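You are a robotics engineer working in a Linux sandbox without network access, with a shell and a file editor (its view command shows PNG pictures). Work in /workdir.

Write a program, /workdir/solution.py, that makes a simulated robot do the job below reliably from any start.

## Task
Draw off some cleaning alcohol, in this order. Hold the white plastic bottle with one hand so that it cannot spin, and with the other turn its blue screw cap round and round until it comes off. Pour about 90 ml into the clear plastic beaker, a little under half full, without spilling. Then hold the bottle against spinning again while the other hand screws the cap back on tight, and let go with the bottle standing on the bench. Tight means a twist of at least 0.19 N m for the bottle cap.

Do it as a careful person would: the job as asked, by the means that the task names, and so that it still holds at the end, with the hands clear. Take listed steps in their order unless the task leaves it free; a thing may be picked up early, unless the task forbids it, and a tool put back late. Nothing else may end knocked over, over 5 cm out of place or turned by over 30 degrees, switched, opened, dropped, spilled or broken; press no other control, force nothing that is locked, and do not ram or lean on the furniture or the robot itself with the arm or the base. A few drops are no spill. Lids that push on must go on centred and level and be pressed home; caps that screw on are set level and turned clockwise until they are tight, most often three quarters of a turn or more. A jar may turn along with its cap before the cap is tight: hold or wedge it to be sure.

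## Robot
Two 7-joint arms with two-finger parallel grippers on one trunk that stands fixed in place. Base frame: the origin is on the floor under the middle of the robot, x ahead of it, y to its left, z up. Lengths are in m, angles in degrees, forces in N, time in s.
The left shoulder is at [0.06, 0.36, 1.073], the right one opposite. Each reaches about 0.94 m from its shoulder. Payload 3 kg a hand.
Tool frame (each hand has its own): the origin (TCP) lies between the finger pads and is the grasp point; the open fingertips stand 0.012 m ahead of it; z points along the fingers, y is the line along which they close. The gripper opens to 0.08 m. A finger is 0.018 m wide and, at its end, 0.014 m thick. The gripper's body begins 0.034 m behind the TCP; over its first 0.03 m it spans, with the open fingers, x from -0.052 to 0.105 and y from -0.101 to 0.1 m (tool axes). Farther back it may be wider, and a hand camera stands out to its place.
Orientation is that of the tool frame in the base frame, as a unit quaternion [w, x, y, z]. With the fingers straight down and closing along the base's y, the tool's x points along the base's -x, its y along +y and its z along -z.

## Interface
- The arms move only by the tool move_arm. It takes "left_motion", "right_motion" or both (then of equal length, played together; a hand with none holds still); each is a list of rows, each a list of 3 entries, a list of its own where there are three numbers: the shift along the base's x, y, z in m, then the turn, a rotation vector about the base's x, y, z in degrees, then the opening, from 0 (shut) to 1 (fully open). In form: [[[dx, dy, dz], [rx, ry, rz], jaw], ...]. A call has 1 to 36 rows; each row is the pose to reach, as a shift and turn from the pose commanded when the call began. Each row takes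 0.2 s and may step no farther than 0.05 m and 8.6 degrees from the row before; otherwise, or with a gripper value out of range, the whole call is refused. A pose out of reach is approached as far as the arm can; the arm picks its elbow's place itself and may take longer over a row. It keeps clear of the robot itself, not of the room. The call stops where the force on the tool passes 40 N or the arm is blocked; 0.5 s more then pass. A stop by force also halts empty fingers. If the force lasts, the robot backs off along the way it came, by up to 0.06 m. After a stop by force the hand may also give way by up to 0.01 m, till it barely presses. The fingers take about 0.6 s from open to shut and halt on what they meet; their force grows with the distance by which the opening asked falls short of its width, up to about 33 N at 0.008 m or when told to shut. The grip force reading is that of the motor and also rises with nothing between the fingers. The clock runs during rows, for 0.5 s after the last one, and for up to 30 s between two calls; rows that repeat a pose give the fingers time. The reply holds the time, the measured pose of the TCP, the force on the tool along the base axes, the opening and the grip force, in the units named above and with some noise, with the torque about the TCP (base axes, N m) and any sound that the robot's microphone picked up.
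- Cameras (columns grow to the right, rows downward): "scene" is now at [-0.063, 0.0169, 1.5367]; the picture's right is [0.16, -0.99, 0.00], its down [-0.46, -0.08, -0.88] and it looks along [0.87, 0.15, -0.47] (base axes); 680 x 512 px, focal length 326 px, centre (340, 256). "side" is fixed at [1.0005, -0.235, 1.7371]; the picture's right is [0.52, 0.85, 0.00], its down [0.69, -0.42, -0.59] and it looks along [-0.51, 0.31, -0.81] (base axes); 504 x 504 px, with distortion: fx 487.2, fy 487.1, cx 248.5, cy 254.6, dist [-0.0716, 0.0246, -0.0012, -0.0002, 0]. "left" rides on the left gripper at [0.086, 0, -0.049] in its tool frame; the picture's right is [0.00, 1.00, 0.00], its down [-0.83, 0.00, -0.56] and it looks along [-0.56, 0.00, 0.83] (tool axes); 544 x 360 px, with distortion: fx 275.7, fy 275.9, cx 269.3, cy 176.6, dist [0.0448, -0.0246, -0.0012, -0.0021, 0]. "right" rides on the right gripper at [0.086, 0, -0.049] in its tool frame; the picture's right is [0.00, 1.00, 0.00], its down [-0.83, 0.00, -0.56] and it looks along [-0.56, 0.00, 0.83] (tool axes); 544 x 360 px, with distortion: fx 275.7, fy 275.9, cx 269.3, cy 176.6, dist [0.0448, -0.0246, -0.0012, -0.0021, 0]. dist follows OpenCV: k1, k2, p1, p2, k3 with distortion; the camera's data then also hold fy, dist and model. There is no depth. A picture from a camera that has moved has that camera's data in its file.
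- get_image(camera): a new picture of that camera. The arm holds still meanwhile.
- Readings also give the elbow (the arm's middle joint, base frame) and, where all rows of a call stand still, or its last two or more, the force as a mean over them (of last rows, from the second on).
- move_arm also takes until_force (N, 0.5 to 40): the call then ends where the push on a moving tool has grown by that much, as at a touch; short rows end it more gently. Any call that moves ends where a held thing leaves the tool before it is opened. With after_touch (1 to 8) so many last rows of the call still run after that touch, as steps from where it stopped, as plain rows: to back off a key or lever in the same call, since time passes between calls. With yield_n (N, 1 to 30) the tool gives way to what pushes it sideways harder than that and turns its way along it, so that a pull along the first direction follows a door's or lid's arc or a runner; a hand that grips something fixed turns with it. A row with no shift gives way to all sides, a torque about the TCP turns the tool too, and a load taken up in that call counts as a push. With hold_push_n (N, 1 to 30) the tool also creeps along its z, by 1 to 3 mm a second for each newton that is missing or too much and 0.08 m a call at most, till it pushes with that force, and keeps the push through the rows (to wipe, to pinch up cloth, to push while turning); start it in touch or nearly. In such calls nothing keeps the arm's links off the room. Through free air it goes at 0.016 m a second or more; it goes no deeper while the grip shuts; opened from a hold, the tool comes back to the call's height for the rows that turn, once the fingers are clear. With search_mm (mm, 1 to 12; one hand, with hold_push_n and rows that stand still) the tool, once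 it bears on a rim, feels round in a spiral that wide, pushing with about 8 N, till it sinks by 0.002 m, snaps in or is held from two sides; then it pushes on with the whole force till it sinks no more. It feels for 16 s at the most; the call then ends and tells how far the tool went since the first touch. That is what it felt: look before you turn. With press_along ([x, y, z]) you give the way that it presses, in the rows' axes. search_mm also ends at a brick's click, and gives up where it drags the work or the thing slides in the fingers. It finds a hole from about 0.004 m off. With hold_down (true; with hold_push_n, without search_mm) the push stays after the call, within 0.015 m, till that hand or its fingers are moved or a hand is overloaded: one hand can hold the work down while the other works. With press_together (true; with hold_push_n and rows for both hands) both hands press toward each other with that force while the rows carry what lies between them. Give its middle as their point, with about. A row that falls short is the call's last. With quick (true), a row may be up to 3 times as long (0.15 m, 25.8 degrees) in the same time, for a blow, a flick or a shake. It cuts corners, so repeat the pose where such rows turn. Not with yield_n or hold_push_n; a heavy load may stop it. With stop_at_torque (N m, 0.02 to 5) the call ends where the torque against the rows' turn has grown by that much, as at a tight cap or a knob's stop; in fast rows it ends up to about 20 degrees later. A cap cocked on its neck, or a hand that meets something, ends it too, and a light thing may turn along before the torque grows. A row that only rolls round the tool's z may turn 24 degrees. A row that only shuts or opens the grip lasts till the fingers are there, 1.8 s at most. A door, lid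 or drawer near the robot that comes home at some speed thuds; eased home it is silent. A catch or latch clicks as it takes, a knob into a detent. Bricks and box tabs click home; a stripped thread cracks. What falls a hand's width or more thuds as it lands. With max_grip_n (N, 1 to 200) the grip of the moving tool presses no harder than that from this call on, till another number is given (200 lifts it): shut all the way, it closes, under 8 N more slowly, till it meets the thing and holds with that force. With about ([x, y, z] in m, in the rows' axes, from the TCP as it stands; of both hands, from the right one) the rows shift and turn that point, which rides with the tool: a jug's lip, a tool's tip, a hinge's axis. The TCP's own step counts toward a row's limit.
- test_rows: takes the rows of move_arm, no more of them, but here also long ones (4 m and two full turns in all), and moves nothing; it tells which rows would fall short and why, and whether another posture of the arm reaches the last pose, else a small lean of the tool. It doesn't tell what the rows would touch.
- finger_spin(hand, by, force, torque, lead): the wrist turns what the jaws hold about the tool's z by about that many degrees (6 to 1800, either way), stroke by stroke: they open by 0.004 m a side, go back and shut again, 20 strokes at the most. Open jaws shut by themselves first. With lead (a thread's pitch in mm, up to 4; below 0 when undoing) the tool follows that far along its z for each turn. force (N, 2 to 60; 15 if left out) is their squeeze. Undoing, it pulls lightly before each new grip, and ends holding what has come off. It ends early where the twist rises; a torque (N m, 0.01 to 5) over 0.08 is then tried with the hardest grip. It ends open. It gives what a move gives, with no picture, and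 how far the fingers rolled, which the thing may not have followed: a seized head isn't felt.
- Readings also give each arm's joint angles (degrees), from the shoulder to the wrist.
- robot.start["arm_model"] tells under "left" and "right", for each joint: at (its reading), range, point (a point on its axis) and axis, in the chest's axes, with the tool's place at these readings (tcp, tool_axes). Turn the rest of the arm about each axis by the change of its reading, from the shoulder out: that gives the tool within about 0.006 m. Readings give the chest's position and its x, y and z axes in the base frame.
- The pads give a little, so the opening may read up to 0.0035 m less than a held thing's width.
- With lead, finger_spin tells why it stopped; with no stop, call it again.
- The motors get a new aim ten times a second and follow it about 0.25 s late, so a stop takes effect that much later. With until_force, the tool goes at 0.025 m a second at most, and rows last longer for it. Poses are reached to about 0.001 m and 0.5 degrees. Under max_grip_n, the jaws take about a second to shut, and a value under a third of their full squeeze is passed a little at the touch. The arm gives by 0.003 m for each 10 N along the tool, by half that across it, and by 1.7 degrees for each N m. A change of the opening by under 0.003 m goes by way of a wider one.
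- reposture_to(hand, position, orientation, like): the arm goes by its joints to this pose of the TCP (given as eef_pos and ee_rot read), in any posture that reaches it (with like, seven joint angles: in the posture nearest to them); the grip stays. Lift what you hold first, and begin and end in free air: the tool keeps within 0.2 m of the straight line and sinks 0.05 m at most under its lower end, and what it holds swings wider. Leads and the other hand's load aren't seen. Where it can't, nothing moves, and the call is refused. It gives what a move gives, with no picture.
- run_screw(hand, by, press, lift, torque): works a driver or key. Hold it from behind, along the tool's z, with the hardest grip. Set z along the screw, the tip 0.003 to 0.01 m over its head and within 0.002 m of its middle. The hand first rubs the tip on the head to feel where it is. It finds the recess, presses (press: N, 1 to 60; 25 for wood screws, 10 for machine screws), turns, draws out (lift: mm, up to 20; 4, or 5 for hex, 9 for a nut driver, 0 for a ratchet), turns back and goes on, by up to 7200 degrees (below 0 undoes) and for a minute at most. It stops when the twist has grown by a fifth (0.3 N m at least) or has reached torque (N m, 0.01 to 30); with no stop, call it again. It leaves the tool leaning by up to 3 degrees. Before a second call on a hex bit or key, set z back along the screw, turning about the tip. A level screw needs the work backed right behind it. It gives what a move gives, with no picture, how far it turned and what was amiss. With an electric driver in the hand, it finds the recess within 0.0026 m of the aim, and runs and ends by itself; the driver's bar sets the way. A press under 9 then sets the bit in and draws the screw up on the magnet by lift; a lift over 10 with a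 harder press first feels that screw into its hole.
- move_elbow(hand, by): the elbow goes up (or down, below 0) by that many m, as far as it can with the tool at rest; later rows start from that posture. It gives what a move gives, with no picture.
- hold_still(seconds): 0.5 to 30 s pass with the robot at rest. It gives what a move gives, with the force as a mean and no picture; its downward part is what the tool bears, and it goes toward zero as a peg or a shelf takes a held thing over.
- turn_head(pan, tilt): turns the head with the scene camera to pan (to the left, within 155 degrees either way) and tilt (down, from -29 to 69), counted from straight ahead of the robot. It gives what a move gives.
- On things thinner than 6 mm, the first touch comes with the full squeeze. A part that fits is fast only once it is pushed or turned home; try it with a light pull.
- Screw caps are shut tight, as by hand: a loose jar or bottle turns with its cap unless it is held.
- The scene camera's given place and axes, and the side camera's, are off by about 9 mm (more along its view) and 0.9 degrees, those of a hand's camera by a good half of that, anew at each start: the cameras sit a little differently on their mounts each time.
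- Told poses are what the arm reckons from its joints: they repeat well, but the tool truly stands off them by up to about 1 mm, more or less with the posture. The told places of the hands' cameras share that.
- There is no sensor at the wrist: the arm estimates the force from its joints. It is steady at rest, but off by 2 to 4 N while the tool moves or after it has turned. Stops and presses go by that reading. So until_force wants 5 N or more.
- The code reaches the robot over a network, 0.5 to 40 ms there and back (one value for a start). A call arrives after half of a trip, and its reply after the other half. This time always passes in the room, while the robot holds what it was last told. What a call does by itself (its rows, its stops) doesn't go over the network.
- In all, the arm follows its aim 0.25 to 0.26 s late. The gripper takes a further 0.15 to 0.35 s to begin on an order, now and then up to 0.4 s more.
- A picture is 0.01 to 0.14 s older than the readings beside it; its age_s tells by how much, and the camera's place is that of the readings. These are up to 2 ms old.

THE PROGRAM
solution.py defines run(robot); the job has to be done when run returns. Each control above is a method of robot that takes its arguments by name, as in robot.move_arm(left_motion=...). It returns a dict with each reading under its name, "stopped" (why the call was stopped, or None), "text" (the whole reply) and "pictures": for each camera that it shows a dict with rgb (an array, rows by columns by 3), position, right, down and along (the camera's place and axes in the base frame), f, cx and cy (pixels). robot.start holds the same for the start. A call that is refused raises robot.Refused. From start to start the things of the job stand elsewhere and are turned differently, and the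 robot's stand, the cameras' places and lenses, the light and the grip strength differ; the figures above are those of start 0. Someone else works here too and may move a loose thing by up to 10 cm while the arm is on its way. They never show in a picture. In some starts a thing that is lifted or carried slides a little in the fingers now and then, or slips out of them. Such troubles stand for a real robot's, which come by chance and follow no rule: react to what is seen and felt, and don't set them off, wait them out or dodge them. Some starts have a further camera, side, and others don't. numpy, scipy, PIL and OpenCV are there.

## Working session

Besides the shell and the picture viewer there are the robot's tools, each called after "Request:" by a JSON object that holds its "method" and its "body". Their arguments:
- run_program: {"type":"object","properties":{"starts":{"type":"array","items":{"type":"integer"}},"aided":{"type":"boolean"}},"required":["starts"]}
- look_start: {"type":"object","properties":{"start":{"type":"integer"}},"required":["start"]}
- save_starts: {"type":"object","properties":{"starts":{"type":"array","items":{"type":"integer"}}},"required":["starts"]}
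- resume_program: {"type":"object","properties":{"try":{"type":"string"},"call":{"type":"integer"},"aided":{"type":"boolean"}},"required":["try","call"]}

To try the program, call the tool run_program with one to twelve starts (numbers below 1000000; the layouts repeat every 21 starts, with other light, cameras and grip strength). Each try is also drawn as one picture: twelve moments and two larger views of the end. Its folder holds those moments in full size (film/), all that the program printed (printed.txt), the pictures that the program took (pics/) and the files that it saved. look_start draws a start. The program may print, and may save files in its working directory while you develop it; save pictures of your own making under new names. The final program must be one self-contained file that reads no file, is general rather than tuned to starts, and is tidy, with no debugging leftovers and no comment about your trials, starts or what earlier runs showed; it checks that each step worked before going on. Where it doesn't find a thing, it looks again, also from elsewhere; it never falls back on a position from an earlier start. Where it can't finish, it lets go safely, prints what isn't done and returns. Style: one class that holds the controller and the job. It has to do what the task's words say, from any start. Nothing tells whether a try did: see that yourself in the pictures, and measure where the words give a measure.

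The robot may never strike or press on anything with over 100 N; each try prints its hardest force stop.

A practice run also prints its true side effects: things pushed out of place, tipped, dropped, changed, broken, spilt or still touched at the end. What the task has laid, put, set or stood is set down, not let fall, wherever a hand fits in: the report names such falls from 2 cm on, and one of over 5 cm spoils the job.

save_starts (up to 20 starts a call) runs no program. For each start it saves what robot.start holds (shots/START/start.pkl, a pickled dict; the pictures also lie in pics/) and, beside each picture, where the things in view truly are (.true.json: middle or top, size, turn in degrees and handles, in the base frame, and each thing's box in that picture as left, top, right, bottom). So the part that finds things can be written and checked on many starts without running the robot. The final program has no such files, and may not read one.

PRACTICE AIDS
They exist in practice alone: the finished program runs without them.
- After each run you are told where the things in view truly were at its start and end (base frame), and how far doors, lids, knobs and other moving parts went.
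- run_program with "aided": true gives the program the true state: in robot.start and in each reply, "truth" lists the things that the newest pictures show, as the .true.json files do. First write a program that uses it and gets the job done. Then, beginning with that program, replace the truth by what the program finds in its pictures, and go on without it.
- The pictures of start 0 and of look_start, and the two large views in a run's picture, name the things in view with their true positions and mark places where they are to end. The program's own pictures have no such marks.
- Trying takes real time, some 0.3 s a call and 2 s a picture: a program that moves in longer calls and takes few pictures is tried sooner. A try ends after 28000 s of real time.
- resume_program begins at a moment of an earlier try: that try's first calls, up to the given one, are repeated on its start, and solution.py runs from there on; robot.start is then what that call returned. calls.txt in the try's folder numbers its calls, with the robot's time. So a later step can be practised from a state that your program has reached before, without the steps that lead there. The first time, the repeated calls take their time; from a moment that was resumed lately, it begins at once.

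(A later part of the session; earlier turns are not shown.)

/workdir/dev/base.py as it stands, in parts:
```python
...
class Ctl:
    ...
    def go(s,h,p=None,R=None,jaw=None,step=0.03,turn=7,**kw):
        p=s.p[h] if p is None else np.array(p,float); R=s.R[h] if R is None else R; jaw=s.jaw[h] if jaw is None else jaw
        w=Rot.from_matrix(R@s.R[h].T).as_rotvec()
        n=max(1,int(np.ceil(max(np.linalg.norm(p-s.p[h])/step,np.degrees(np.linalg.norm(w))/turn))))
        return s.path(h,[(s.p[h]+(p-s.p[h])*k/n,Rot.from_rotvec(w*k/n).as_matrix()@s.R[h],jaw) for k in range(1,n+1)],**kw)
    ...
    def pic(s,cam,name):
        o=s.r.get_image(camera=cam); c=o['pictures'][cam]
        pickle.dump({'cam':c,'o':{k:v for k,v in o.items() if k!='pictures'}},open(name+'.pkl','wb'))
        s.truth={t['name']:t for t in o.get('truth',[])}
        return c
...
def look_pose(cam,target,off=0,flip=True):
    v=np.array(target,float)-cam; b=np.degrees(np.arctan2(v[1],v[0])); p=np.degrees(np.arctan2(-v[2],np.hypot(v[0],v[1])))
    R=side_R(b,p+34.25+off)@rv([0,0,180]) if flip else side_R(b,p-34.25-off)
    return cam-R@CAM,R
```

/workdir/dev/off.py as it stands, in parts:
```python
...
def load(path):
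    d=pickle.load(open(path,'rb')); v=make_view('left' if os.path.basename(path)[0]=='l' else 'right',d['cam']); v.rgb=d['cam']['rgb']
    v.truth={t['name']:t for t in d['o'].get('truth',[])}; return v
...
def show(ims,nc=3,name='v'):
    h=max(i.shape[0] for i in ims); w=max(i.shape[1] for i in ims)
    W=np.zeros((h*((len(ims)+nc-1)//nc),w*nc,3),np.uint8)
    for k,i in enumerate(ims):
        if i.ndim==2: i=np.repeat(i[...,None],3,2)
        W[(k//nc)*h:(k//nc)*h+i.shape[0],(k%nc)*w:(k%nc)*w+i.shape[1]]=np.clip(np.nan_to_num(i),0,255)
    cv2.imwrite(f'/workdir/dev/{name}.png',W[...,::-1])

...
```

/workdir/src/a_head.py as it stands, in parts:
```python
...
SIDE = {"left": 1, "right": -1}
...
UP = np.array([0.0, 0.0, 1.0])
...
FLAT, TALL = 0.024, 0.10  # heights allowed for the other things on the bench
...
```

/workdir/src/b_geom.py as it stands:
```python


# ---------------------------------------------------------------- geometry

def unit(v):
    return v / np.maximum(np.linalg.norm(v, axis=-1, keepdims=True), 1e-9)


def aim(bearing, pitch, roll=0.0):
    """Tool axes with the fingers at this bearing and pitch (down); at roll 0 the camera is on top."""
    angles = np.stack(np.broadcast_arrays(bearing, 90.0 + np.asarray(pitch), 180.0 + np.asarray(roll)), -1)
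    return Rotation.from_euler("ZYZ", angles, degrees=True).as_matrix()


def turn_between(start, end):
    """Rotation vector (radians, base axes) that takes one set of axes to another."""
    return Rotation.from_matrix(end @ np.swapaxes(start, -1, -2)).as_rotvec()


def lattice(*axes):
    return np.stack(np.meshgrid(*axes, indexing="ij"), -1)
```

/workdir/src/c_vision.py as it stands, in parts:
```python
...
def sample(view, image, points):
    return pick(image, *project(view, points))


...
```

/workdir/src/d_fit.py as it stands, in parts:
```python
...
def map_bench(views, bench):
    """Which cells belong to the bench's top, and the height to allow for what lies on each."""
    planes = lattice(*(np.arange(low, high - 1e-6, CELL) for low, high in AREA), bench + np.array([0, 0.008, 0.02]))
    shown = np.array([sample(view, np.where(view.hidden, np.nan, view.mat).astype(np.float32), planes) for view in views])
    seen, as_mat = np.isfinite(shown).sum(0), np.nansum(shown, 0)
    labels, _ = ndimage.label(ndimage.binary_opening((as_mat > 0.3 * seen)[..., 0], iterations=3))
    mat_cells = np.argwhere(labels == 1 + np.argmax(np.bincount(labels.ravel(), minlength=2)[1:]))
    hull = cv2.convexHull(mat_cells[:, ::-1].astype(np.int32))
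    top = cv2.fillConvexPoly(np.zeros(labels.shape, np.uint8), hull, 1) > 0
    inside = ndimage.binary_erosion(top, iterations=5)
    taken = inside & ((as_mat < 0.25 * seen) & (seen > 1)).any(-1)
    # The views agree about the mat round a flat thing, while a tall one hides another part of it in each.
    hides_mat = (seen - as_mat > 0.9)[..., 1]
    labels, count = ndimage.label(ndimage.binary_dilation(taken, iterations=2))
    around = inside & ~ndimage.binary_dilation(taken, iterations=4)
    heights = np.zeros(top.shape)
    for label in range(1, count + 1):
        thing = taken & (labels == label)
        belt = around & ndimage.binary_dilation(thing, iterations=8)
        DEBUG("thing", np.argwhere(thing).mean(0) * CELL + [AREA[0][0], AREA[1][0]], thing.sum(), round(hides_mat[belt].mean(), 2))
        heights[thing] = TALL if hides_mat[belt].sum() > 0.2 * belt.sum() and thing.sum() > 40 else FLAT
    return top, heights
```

View /workdir/dev/v.png

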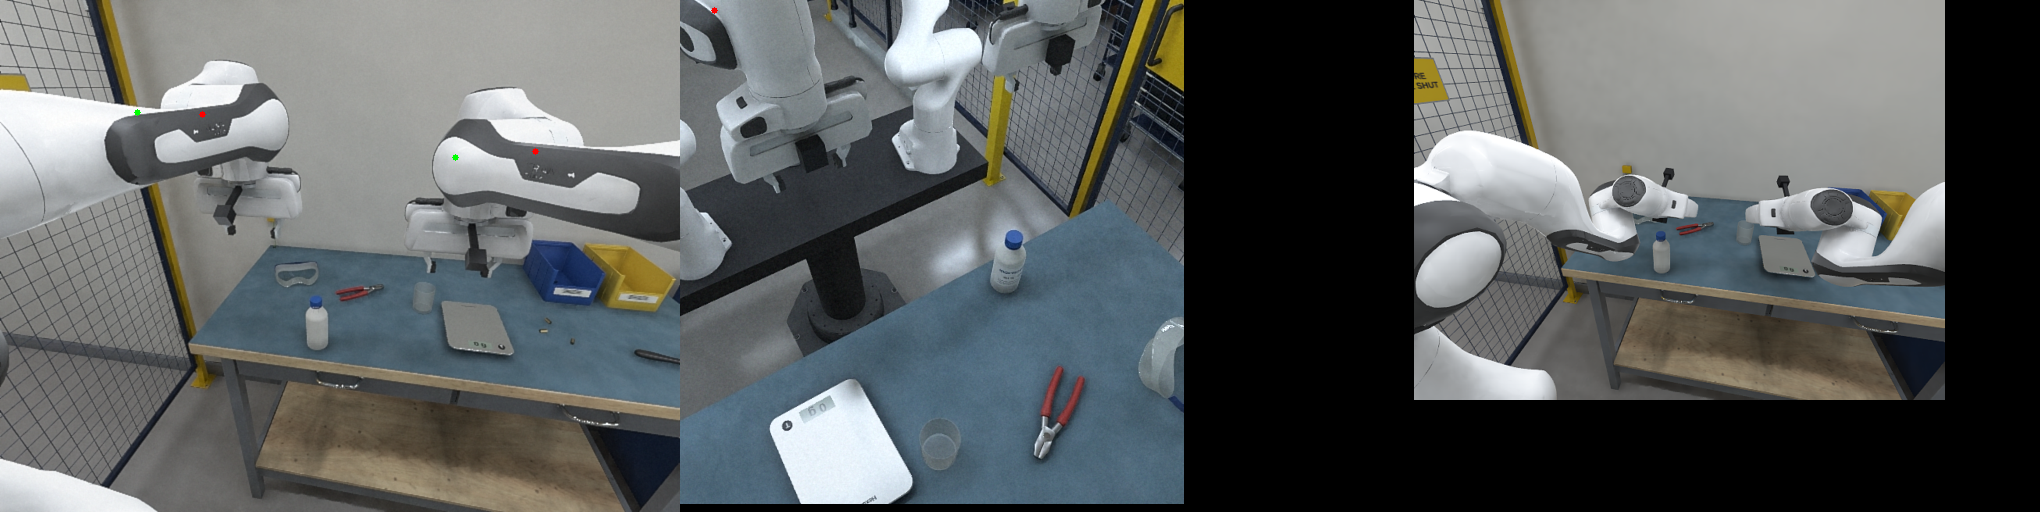

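```bash
cd /workdir; sed -n 148,156p runs/008_start12/calls.txt | cut -c1-150; grep -n "look_pose" runs/008_start12/solution.py | tail -4; cat > dev/e11.py <<'E'
def run(robot):
    c=Ctl(robot); K=np.array([0.634,-0.181,0.942])
    for b,els in((50,(8,20,32,45)),(85,(45,32,20,12))):
        for el in els:
            d=np.array([np.cos(np.radians(b))*np.cos(np.radians(el)),np.sin(np.radians(b))*np.cos(np.radians(el)),-np.sin(np.radians(el))])
            p,R=look_pose(K-0.21*d,K,off=-6)
            c.go('right',p,R); robot.hold_still(seconds=0.5); c.pic('right',f'r{b}_{el}')
E
cat dev/base.py dev/e11.py > solution.py
```

```text
148 204.2 s hold_still
149 204.3 s get_image
150 204.3 s get_image
151 204.3 s get_image
152 204.3 s get_image
153 205.1 s move_arm
154 205.1 s get_image
155 208.6 s hold_still
156 208.6 s get_image
82:def look_pose(cam,target,off=0,flip=True):
93:    c.go('right',*look_pose(k+[-0.10,-0.15,0.07],k+up*0.05,off=-2)); c.show('watch','right')
```

Request:
{"method": "resume_program", "body": {"try": "runs/008_start12", "call": 152, "aided": true}}

```text
start 12: the program ran to its end; ended at 221 s after 24 calls; force stops 0; side effects: ipa bottle tipped; ipa bottle is still touched; ipa bottle/cap is still touched; picture: runs/016_start12/film.png
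truly, at the start (base frame, m): isopropanol bottle middle [0.657, 0.022, 0.976], turned -172.0 degrees; plastic beaker middle [0.634, -0.181, 0.942], turned -112.0 degrees; bottle cap middle [0.657, 0.022, 1.045], turned -172.0 degrees; parts scale tare button middle [0.712, -0.305, 0.921], slid to -0.0 (shut 0.0, open 0.002); parts scale middle [0.798, -0.25, 0.911], turned -90.0 degrees; brass spacer middle [0.821, -0.45, 0.906], turned 15.0 degrees
truly, at the end (base frame, m): isopropanol bottle middle [0.692, -0.123, 1.025], turned 135.0 degrees; plastic beaker middle [0.634, -0.181, 0.942], turned -113.0 degrees; bottle cap middle [0.625, -0.29, 1.017], turned 4.0 degrees; parts scale tare button middle [0.712, -0.305, 0.921], slid to -0.0 (shut 0.0, open 0.002); parts scale middle [0.798, -0.25, 0.911], turned -90.0 degrees; brass spacer middle [0.821, -0.45, 0.906], turned 15.0 degrees; pliers middle [0.878, 0.095, 0.91], turned -60.0 degrees; left rework bench drawer middle [0.796, 0.129, 0.778], slid to 0.0 (shut 0.0, open 0.415); right rework bench drawer middle [0.796, -0.529, 0.778], slid to 0.0 (shut 0.0, open 0.415)
truly, parts that move: parts scale tare button slides from 0 (shut) to 2 (open) mm: -0 at the start, -0 to -0 on the way, -0 at the end; left rework bench drawer slides from 0 (shut) to 415 (open) mm: 0 at the start, 0 to 0 on the way, 0 at the end; right rework bench drawer slides from 0 (shut) to 415 (open) mm: 0 at the start, 0 to 0 on the way, 0 at the end
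```

```bash
cd /workdir; python - <<'E'
exec(open('/workdir/dev/off.py').read())
run=sorted(glob.glob('runs/*'))[-1]
ims=[]
for n in 'r50_8 r50_20 r50_32 r50_45 r85_12 r85_20 r85_32 r85_45'.split():
    v=load(f'{run}/{n}.pkl'); im=v.rgb[45:245,190:350][::-1,::-1]
    ims.append(cv2.resize(im,None,fx=2.5,fy=2.5,interpolation=cv2.INTER_CUBIC)*1.6-30)
show(ims,4)
E
```

```text
(no output)
```

View /workdir/dev/v.png

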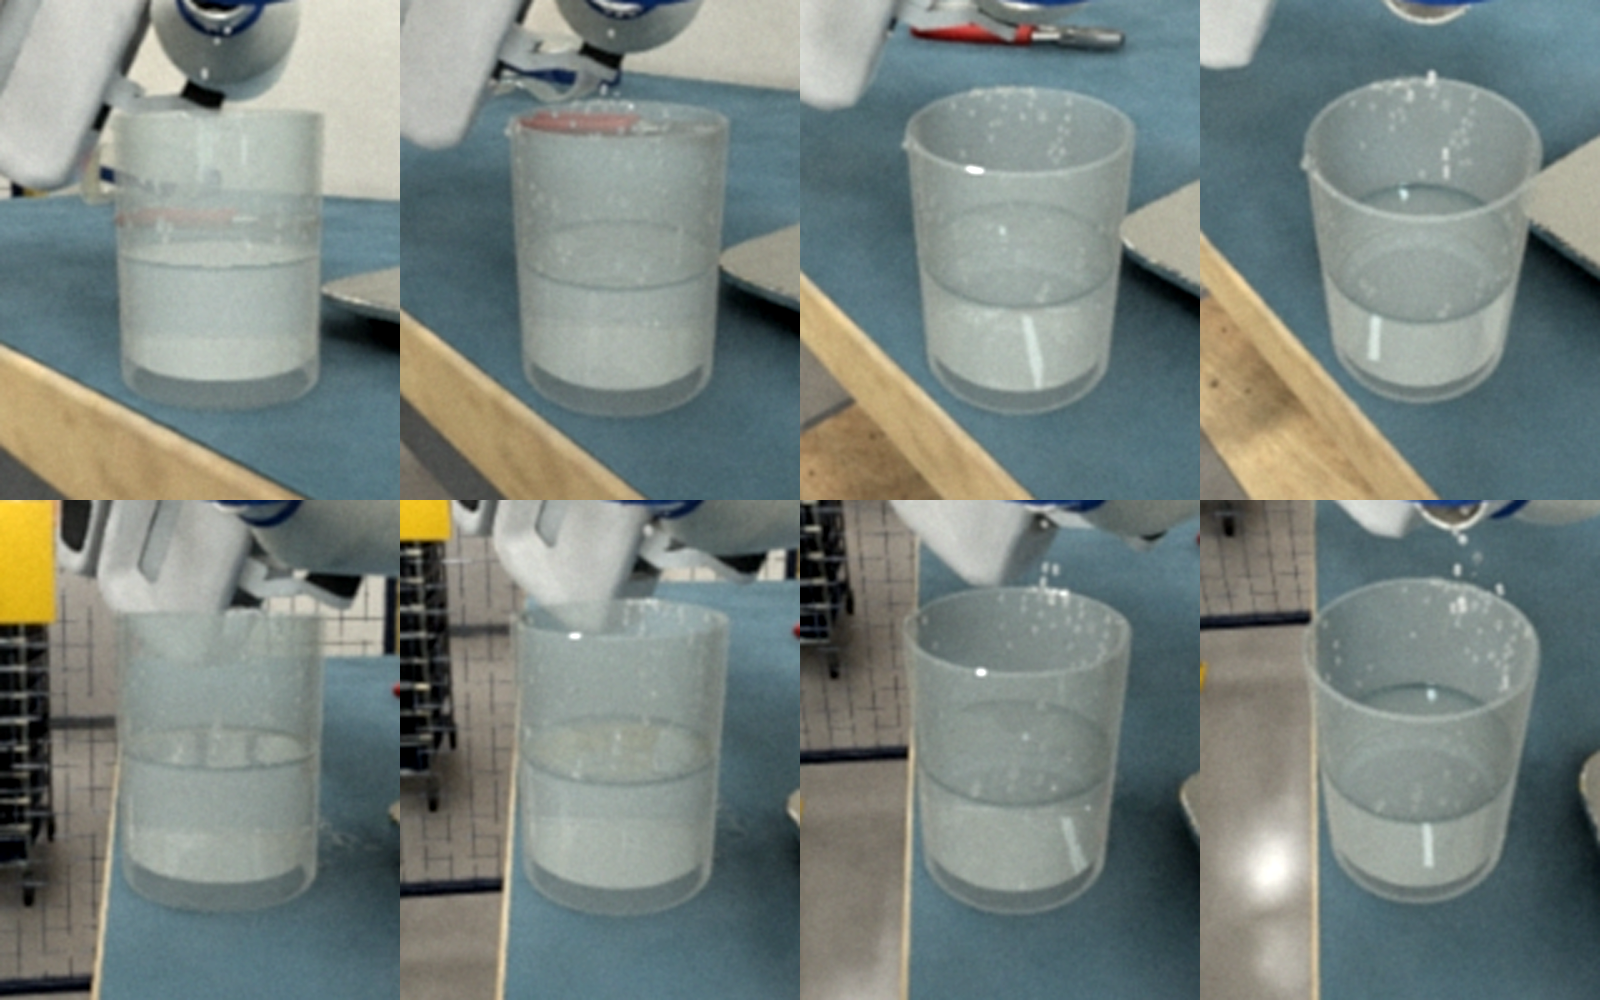

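```bash
cd /workdir; python - <<'E'
s=open('/workdir/src/d_fit.py').read()
s=s.replace("around = inside & ~ndimage.binary_dilation(taken, iterations=4)","around = inside & ~ndimage.binary_dilation(taken, iterations=3)")
s=s.replace("ndimage.binary_dilation(thing, iterations=8)","ndimage.binary_dilation(thing, iterations=6)")
s=s.replace("> 0.2 * belt.sum() and thing.sum() > 40","> 0.06 * belt.sum() and thing.sum() > 60")
s=s.replace('''else FLAT
    return top, heights''','''else FLAT
    heights[~top & (np.arange(len(top))[:, None] > mat_cells[:, 0].mean())] = TALL
    return top, heights''')
s+='''

def liquid_level(view, foot):
    """Height of the liquid's edge on the beaker's near wall, a dark line over a brighter band, and its strength."""
    toward = view.position - foot
    heights, around = np.arange(0.004, 0.074, 0.00025), np.arctan2(toward[1], toward[0]) + np.radians(np.arange(-54, 55, 2))
    wall = foot + heights[:, None, None] * UP + BEAKER_BORE * np.c_[np.cos(around), np.sin(around), 0 * around]
    light = np.nan_to_num(sample(view, view.light, wall))
    gap = int(round(2.5 * np.linalg.norm(toward) / view.lens[0, 0] / 0.00025))
    below, line, above = light[:-2 * gap], light[gap:-gap], light[2 * gap:]
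    strength = np.percentile(ndimage.uniform_filter1d(0.7 * below + 0.3 * above - line, 7, axis=1), 35, axis=1)
    strength[heights[gap:-gap] < BEAKER_FLOOR + 0.004] = 0
    return heights[gap + np.argmax(strength)], strength.max()
'''
open('/workdir/src/d_fit.py','w').write(s)
E
cat >> src/a_head.py <<'E'
BOTTLE_HEIGHT, CAP_HEIGHT = 0.148, 0.016
BEAKER_BORE, BEAKER_FLOOR = 0.029, 0.006
BULK = {"bottle": (0.029, 0.152), "beaker": (0.033, 0.081), "cap": (0.017, 0.017)}  # radius, height
THREAD_PITCH_MM = 3.0
WANTED_ML = 90.0
ML_PER_DEGREE = 8.5  # what leaves the bottle as it is tilted further
TIGHT_NM = 0.30

HOLD_HEIGHT = 0.062  # of the grip on the bottle; keeps that hand's camera under the turning hand
CAP_GRIP = 0.0135  # of the TCP over the cap's lower edge
POUR_HEIGHT = 0.121  # of the TCP over the bench while pouring
FREE_HEIGHT = 0.28  # over the bench, from where an arm may change its posture
STAND_OFF = 0.085  # of the TCP from the bottle before it goes in

# Balls (x, y, z, radius in the tool frame) that stand for the gripper's body, its camera and the last link.
HAND_BALLS = np.array(
    [(0, y, -0.060, 0.026) for y in (-0.075, -0.045, -0.015, 0.015, 0.045, 0.075)]
    + [(0, y, -0.082, 0.030) for y in (-0.072, -0.035, 0.035, 0.072)]
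    + [(0, y, -0.050, 0.016) for y in (-0.087, 0.087)]
    + [(0, y, -0.128, 0.030) for y in (-0.06, 0.06)]
    + [(0.093, 0, -0.060, 0.025), (0.052, 0, -0.070, 0.016), (-0.030, 0, -0.080, 0.024)]
    + [(0, 0, z, 0.048) for z in (-0.125, -0.165, -0.205, -0.245)])
# Postures (degrees) from which poses are solved: hand from above, and from the side with either wrist.
FROM_ABOVE = np.radians([[0, 0, 0, 107, 0, 72, -45]])
FROM_SIDE = np.radians([[-swivel, 10, swivel, 120, 120 * way, 60, 30 * way] for way in (1, -1) for swivel in (-45, 0, 45)])
# Poses of the left hand for looking over the bench (x, y, z, bearing, pitch, roll); the right one mirrors them.
SURVEY = [(0.52, 0.22, 1.22, -15, 88, -180), (0.62, 0.16, 1.21, -25, 80, -140), (0.72, 0.21, 1.20, -5, 75, -80),
          (0.80, 0.28, 1.20, 0, 48, -20), (0.74, 0.15, 1.20, -15, 50, 0)]
PARK = (0.42, 0.40, 1.25, 0, 90, -150)
E
cat > src/e_arm.py <<'E'


# ---------------------------------------------------------------- arms

def make_arm(start, hand):
    model = start["arm_model"][hand]
    chest, frame = np.array(start["chest position"]), np.array(start["chest axes"])
    return SimpleNamespace(side=SIDE[hand], zero=np.radians(model["at"]), limits=np.radians(model["range"]).T,
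                           points=chest + model["point"] @ frame, hinges=unit(model["axis"] @ frame),
                           tcp=chest + model["tcp"] @ frame,
                           axes=Rotation.from_matrix((model["tool_axes"] @ frame).T).as_matrix())


def forward(arm, postures):
    """TCP, tool axes, joint places and joint axes for each posture."""
    turn, shift = np.tile(np.eye(3), (len(postures), 1, 1)), np.zeros((len(postures), 3))
    points, hinges = [], []
    for point, hinge, angle in zip(arm.points, arm.hinges, (postures - arm.zero).T[..., None, None]):
        points.append(turn @ point + shift)
        hinges.append(turn @ hinge)
        skew = np.cross(np.eye(3), hinge)
        turn = turn @ (np.eye(3) + np.sin(angle) * skew + (1 - np.cos(angle)) * (skew @ skew))
        shift = points[-1] - turn @ point
    return turn @ arm.tcp + shift, turn @ arm.axes, np.stack(points, 1), np.stack(hinges, 1)


def solve(arm, postures, position, axes, rounds):
    """Postures near the given ones that reach the poses, by damped least squares."""
    for _ in range(rounds):
        tcp, now, points, hinges = forward(arm, postures)
        error = np.concatenate([position - tcp, 0.15 * np.cross(now, axes, axis=-2).sum(-1)], 1)
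        rates = np.concatenate([np.cross(hinges, tcp[:, None] - points), 0.3 * hinges], 2)
        step = (rates @ np.linalg.solve(rates.swapaxes(1, 2) @ rates + 1e-4 * np.eye(6), error[..., None]))[..., 0]
        postures = np.clip(postures + step / np.maximum(1, np.abs(step).max(1, keepdims=True) / 0.35), *arm.limits)
    return postures


def seeded(arm, seeds, position, axes):
    """Postures like the seeds, swung toward the poses, that reach them."""
    postures = np.array(np.broadcast_to(seeds, (len(position), 7)))
    postures[:, 0] -= arm.side * np.radians(bearing_of(position - arm.points[0]))
    return solve(arm, postures, position, axes, 25)


def arm_balls(arm, postures, tool_balls):
    """Centres and radii of balls that cover the forearm, the wrist and the hand."""
    tcp, axes, points, hinges = forward(arm, postures)
    elbow, wrist, lobe = points[:, 3], points[:, 5], -arm.side * hinges[:, 5]
    back = hinges[:, 4] * np.sign(np.sum(hinges[:, 4] * (elbow - wrist), 1, keepdims=True))
    links = [(wrist, 0.055), ((wrist + tcp - 0.207 * axes[..., 2]) / 2, 0.052), (wrist + 0.075 * lobe, 0.055),
             (wrist + 0.07 * lobe + 0.09 * back, 0.05), (wrist + 0.04 * lobe + 0.17 * back, 0.06),
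             (wrist + 0.26 * back, 0.065), (elbow, 0.10)]
    centres = np.concatenate([tcp[:, None] + tool_balls[:, :3] @ axes.swapaxes(1, 2), np.stack([c for c, _ in links], 1)], 1)
    return centres, np.r_[tool_balls[:, 3], [r for _, r in links]]


def gripper_balls(width, bottle_grip=None):
    """Balls for a gripper opened so wide, and for the bottle if it is gripped that far over its foot."""
    balls = [(0, side * (width / 2 + out), z, r) for side in (-1, 1) for out, z, r in ((0.008, 0, 0.011), (0.012, -0.02, 0.015))]
    if bottle_grip is not None:
        balls += [(h - bottle_grip, 0, 0, r) for h, r in ((0.029, 0.029), (0.055, 0.029), (0.08, 0.029), (0.098, 0.029), (0.134, 0.016))]
        balls += [(0.01 - bottle_grip, 0.019 * np.cos(a), 0.019 * np.sin(a), 0.01) for a in np.arange(6) * np.pi / 3]
    return np.concatenate([HAND_BALLS, balls])


def between(start, end, share):
    """The pose that share of the way from one pose to another."""
    turn = Rotation.from_rotvec(turn_between(start[1], end[1]) * share).as_matrix()
    return start[0] + (end[0] - start[0]) * share, turn @ start[1]


def strides(start, end, metres, degrees):
    """How many steps of at most this size lead from one pose to another."""
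    far = np.linalg.norm(end[0] - start[0], axis=-1).max() / metres
    turn = np.degrees(np.linalg.norm(turn_between(start[1], end[1]), axis=-1).max()) / degrees
    return max(1, int(np.ceil(max(far, turn))))


def shortfall(value, least, ample):
    """Cost of a margin: none where it is ample, 1 at the least that will do, and prohibitive under that."""
    return np.clip((ample - value) / (ample - least), 0, 3) ** 2 + HOPELESS * (value < least)
E
cat >> src/b_geom.py <<'E'


def choices(*axes):
    """All combinations of these values, one a row; an axis may itself consist of rows."""
    return np.array([np.hstack(row) for row in product(*axes)], float)


def bearing_of(way):
    return np.degrees(np.arctan2(way[..., 1], way[..., 0]))


def heading(bearing):
    return aim(bearing, 0.0)[..., 2]


def at_height(position, z):
    return position * [1, 1, 0] + np.asarray(z)[..., None] * UP


def apart(a, b):
    """Distance along the bench."""
    return np.linalg.norm((a - b)[..., :2], axis=-1)


def mirrored(hand, pose):
    """The pose of either hand for (x, y, z, bearing, pitch, roll) of the left one."""
    x, y, z, bearing, pitch, roll = pose
    return np.array([x, SIDE[hand] * y, z]), aim(SIDE[hand] * bearing, pitch, SIDE[hand] * roll)
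E
echo 'HOPELESS = 1000.0  # cost of a move that cannot be made' >> src/a_head.py
```

```text
(no output)
```

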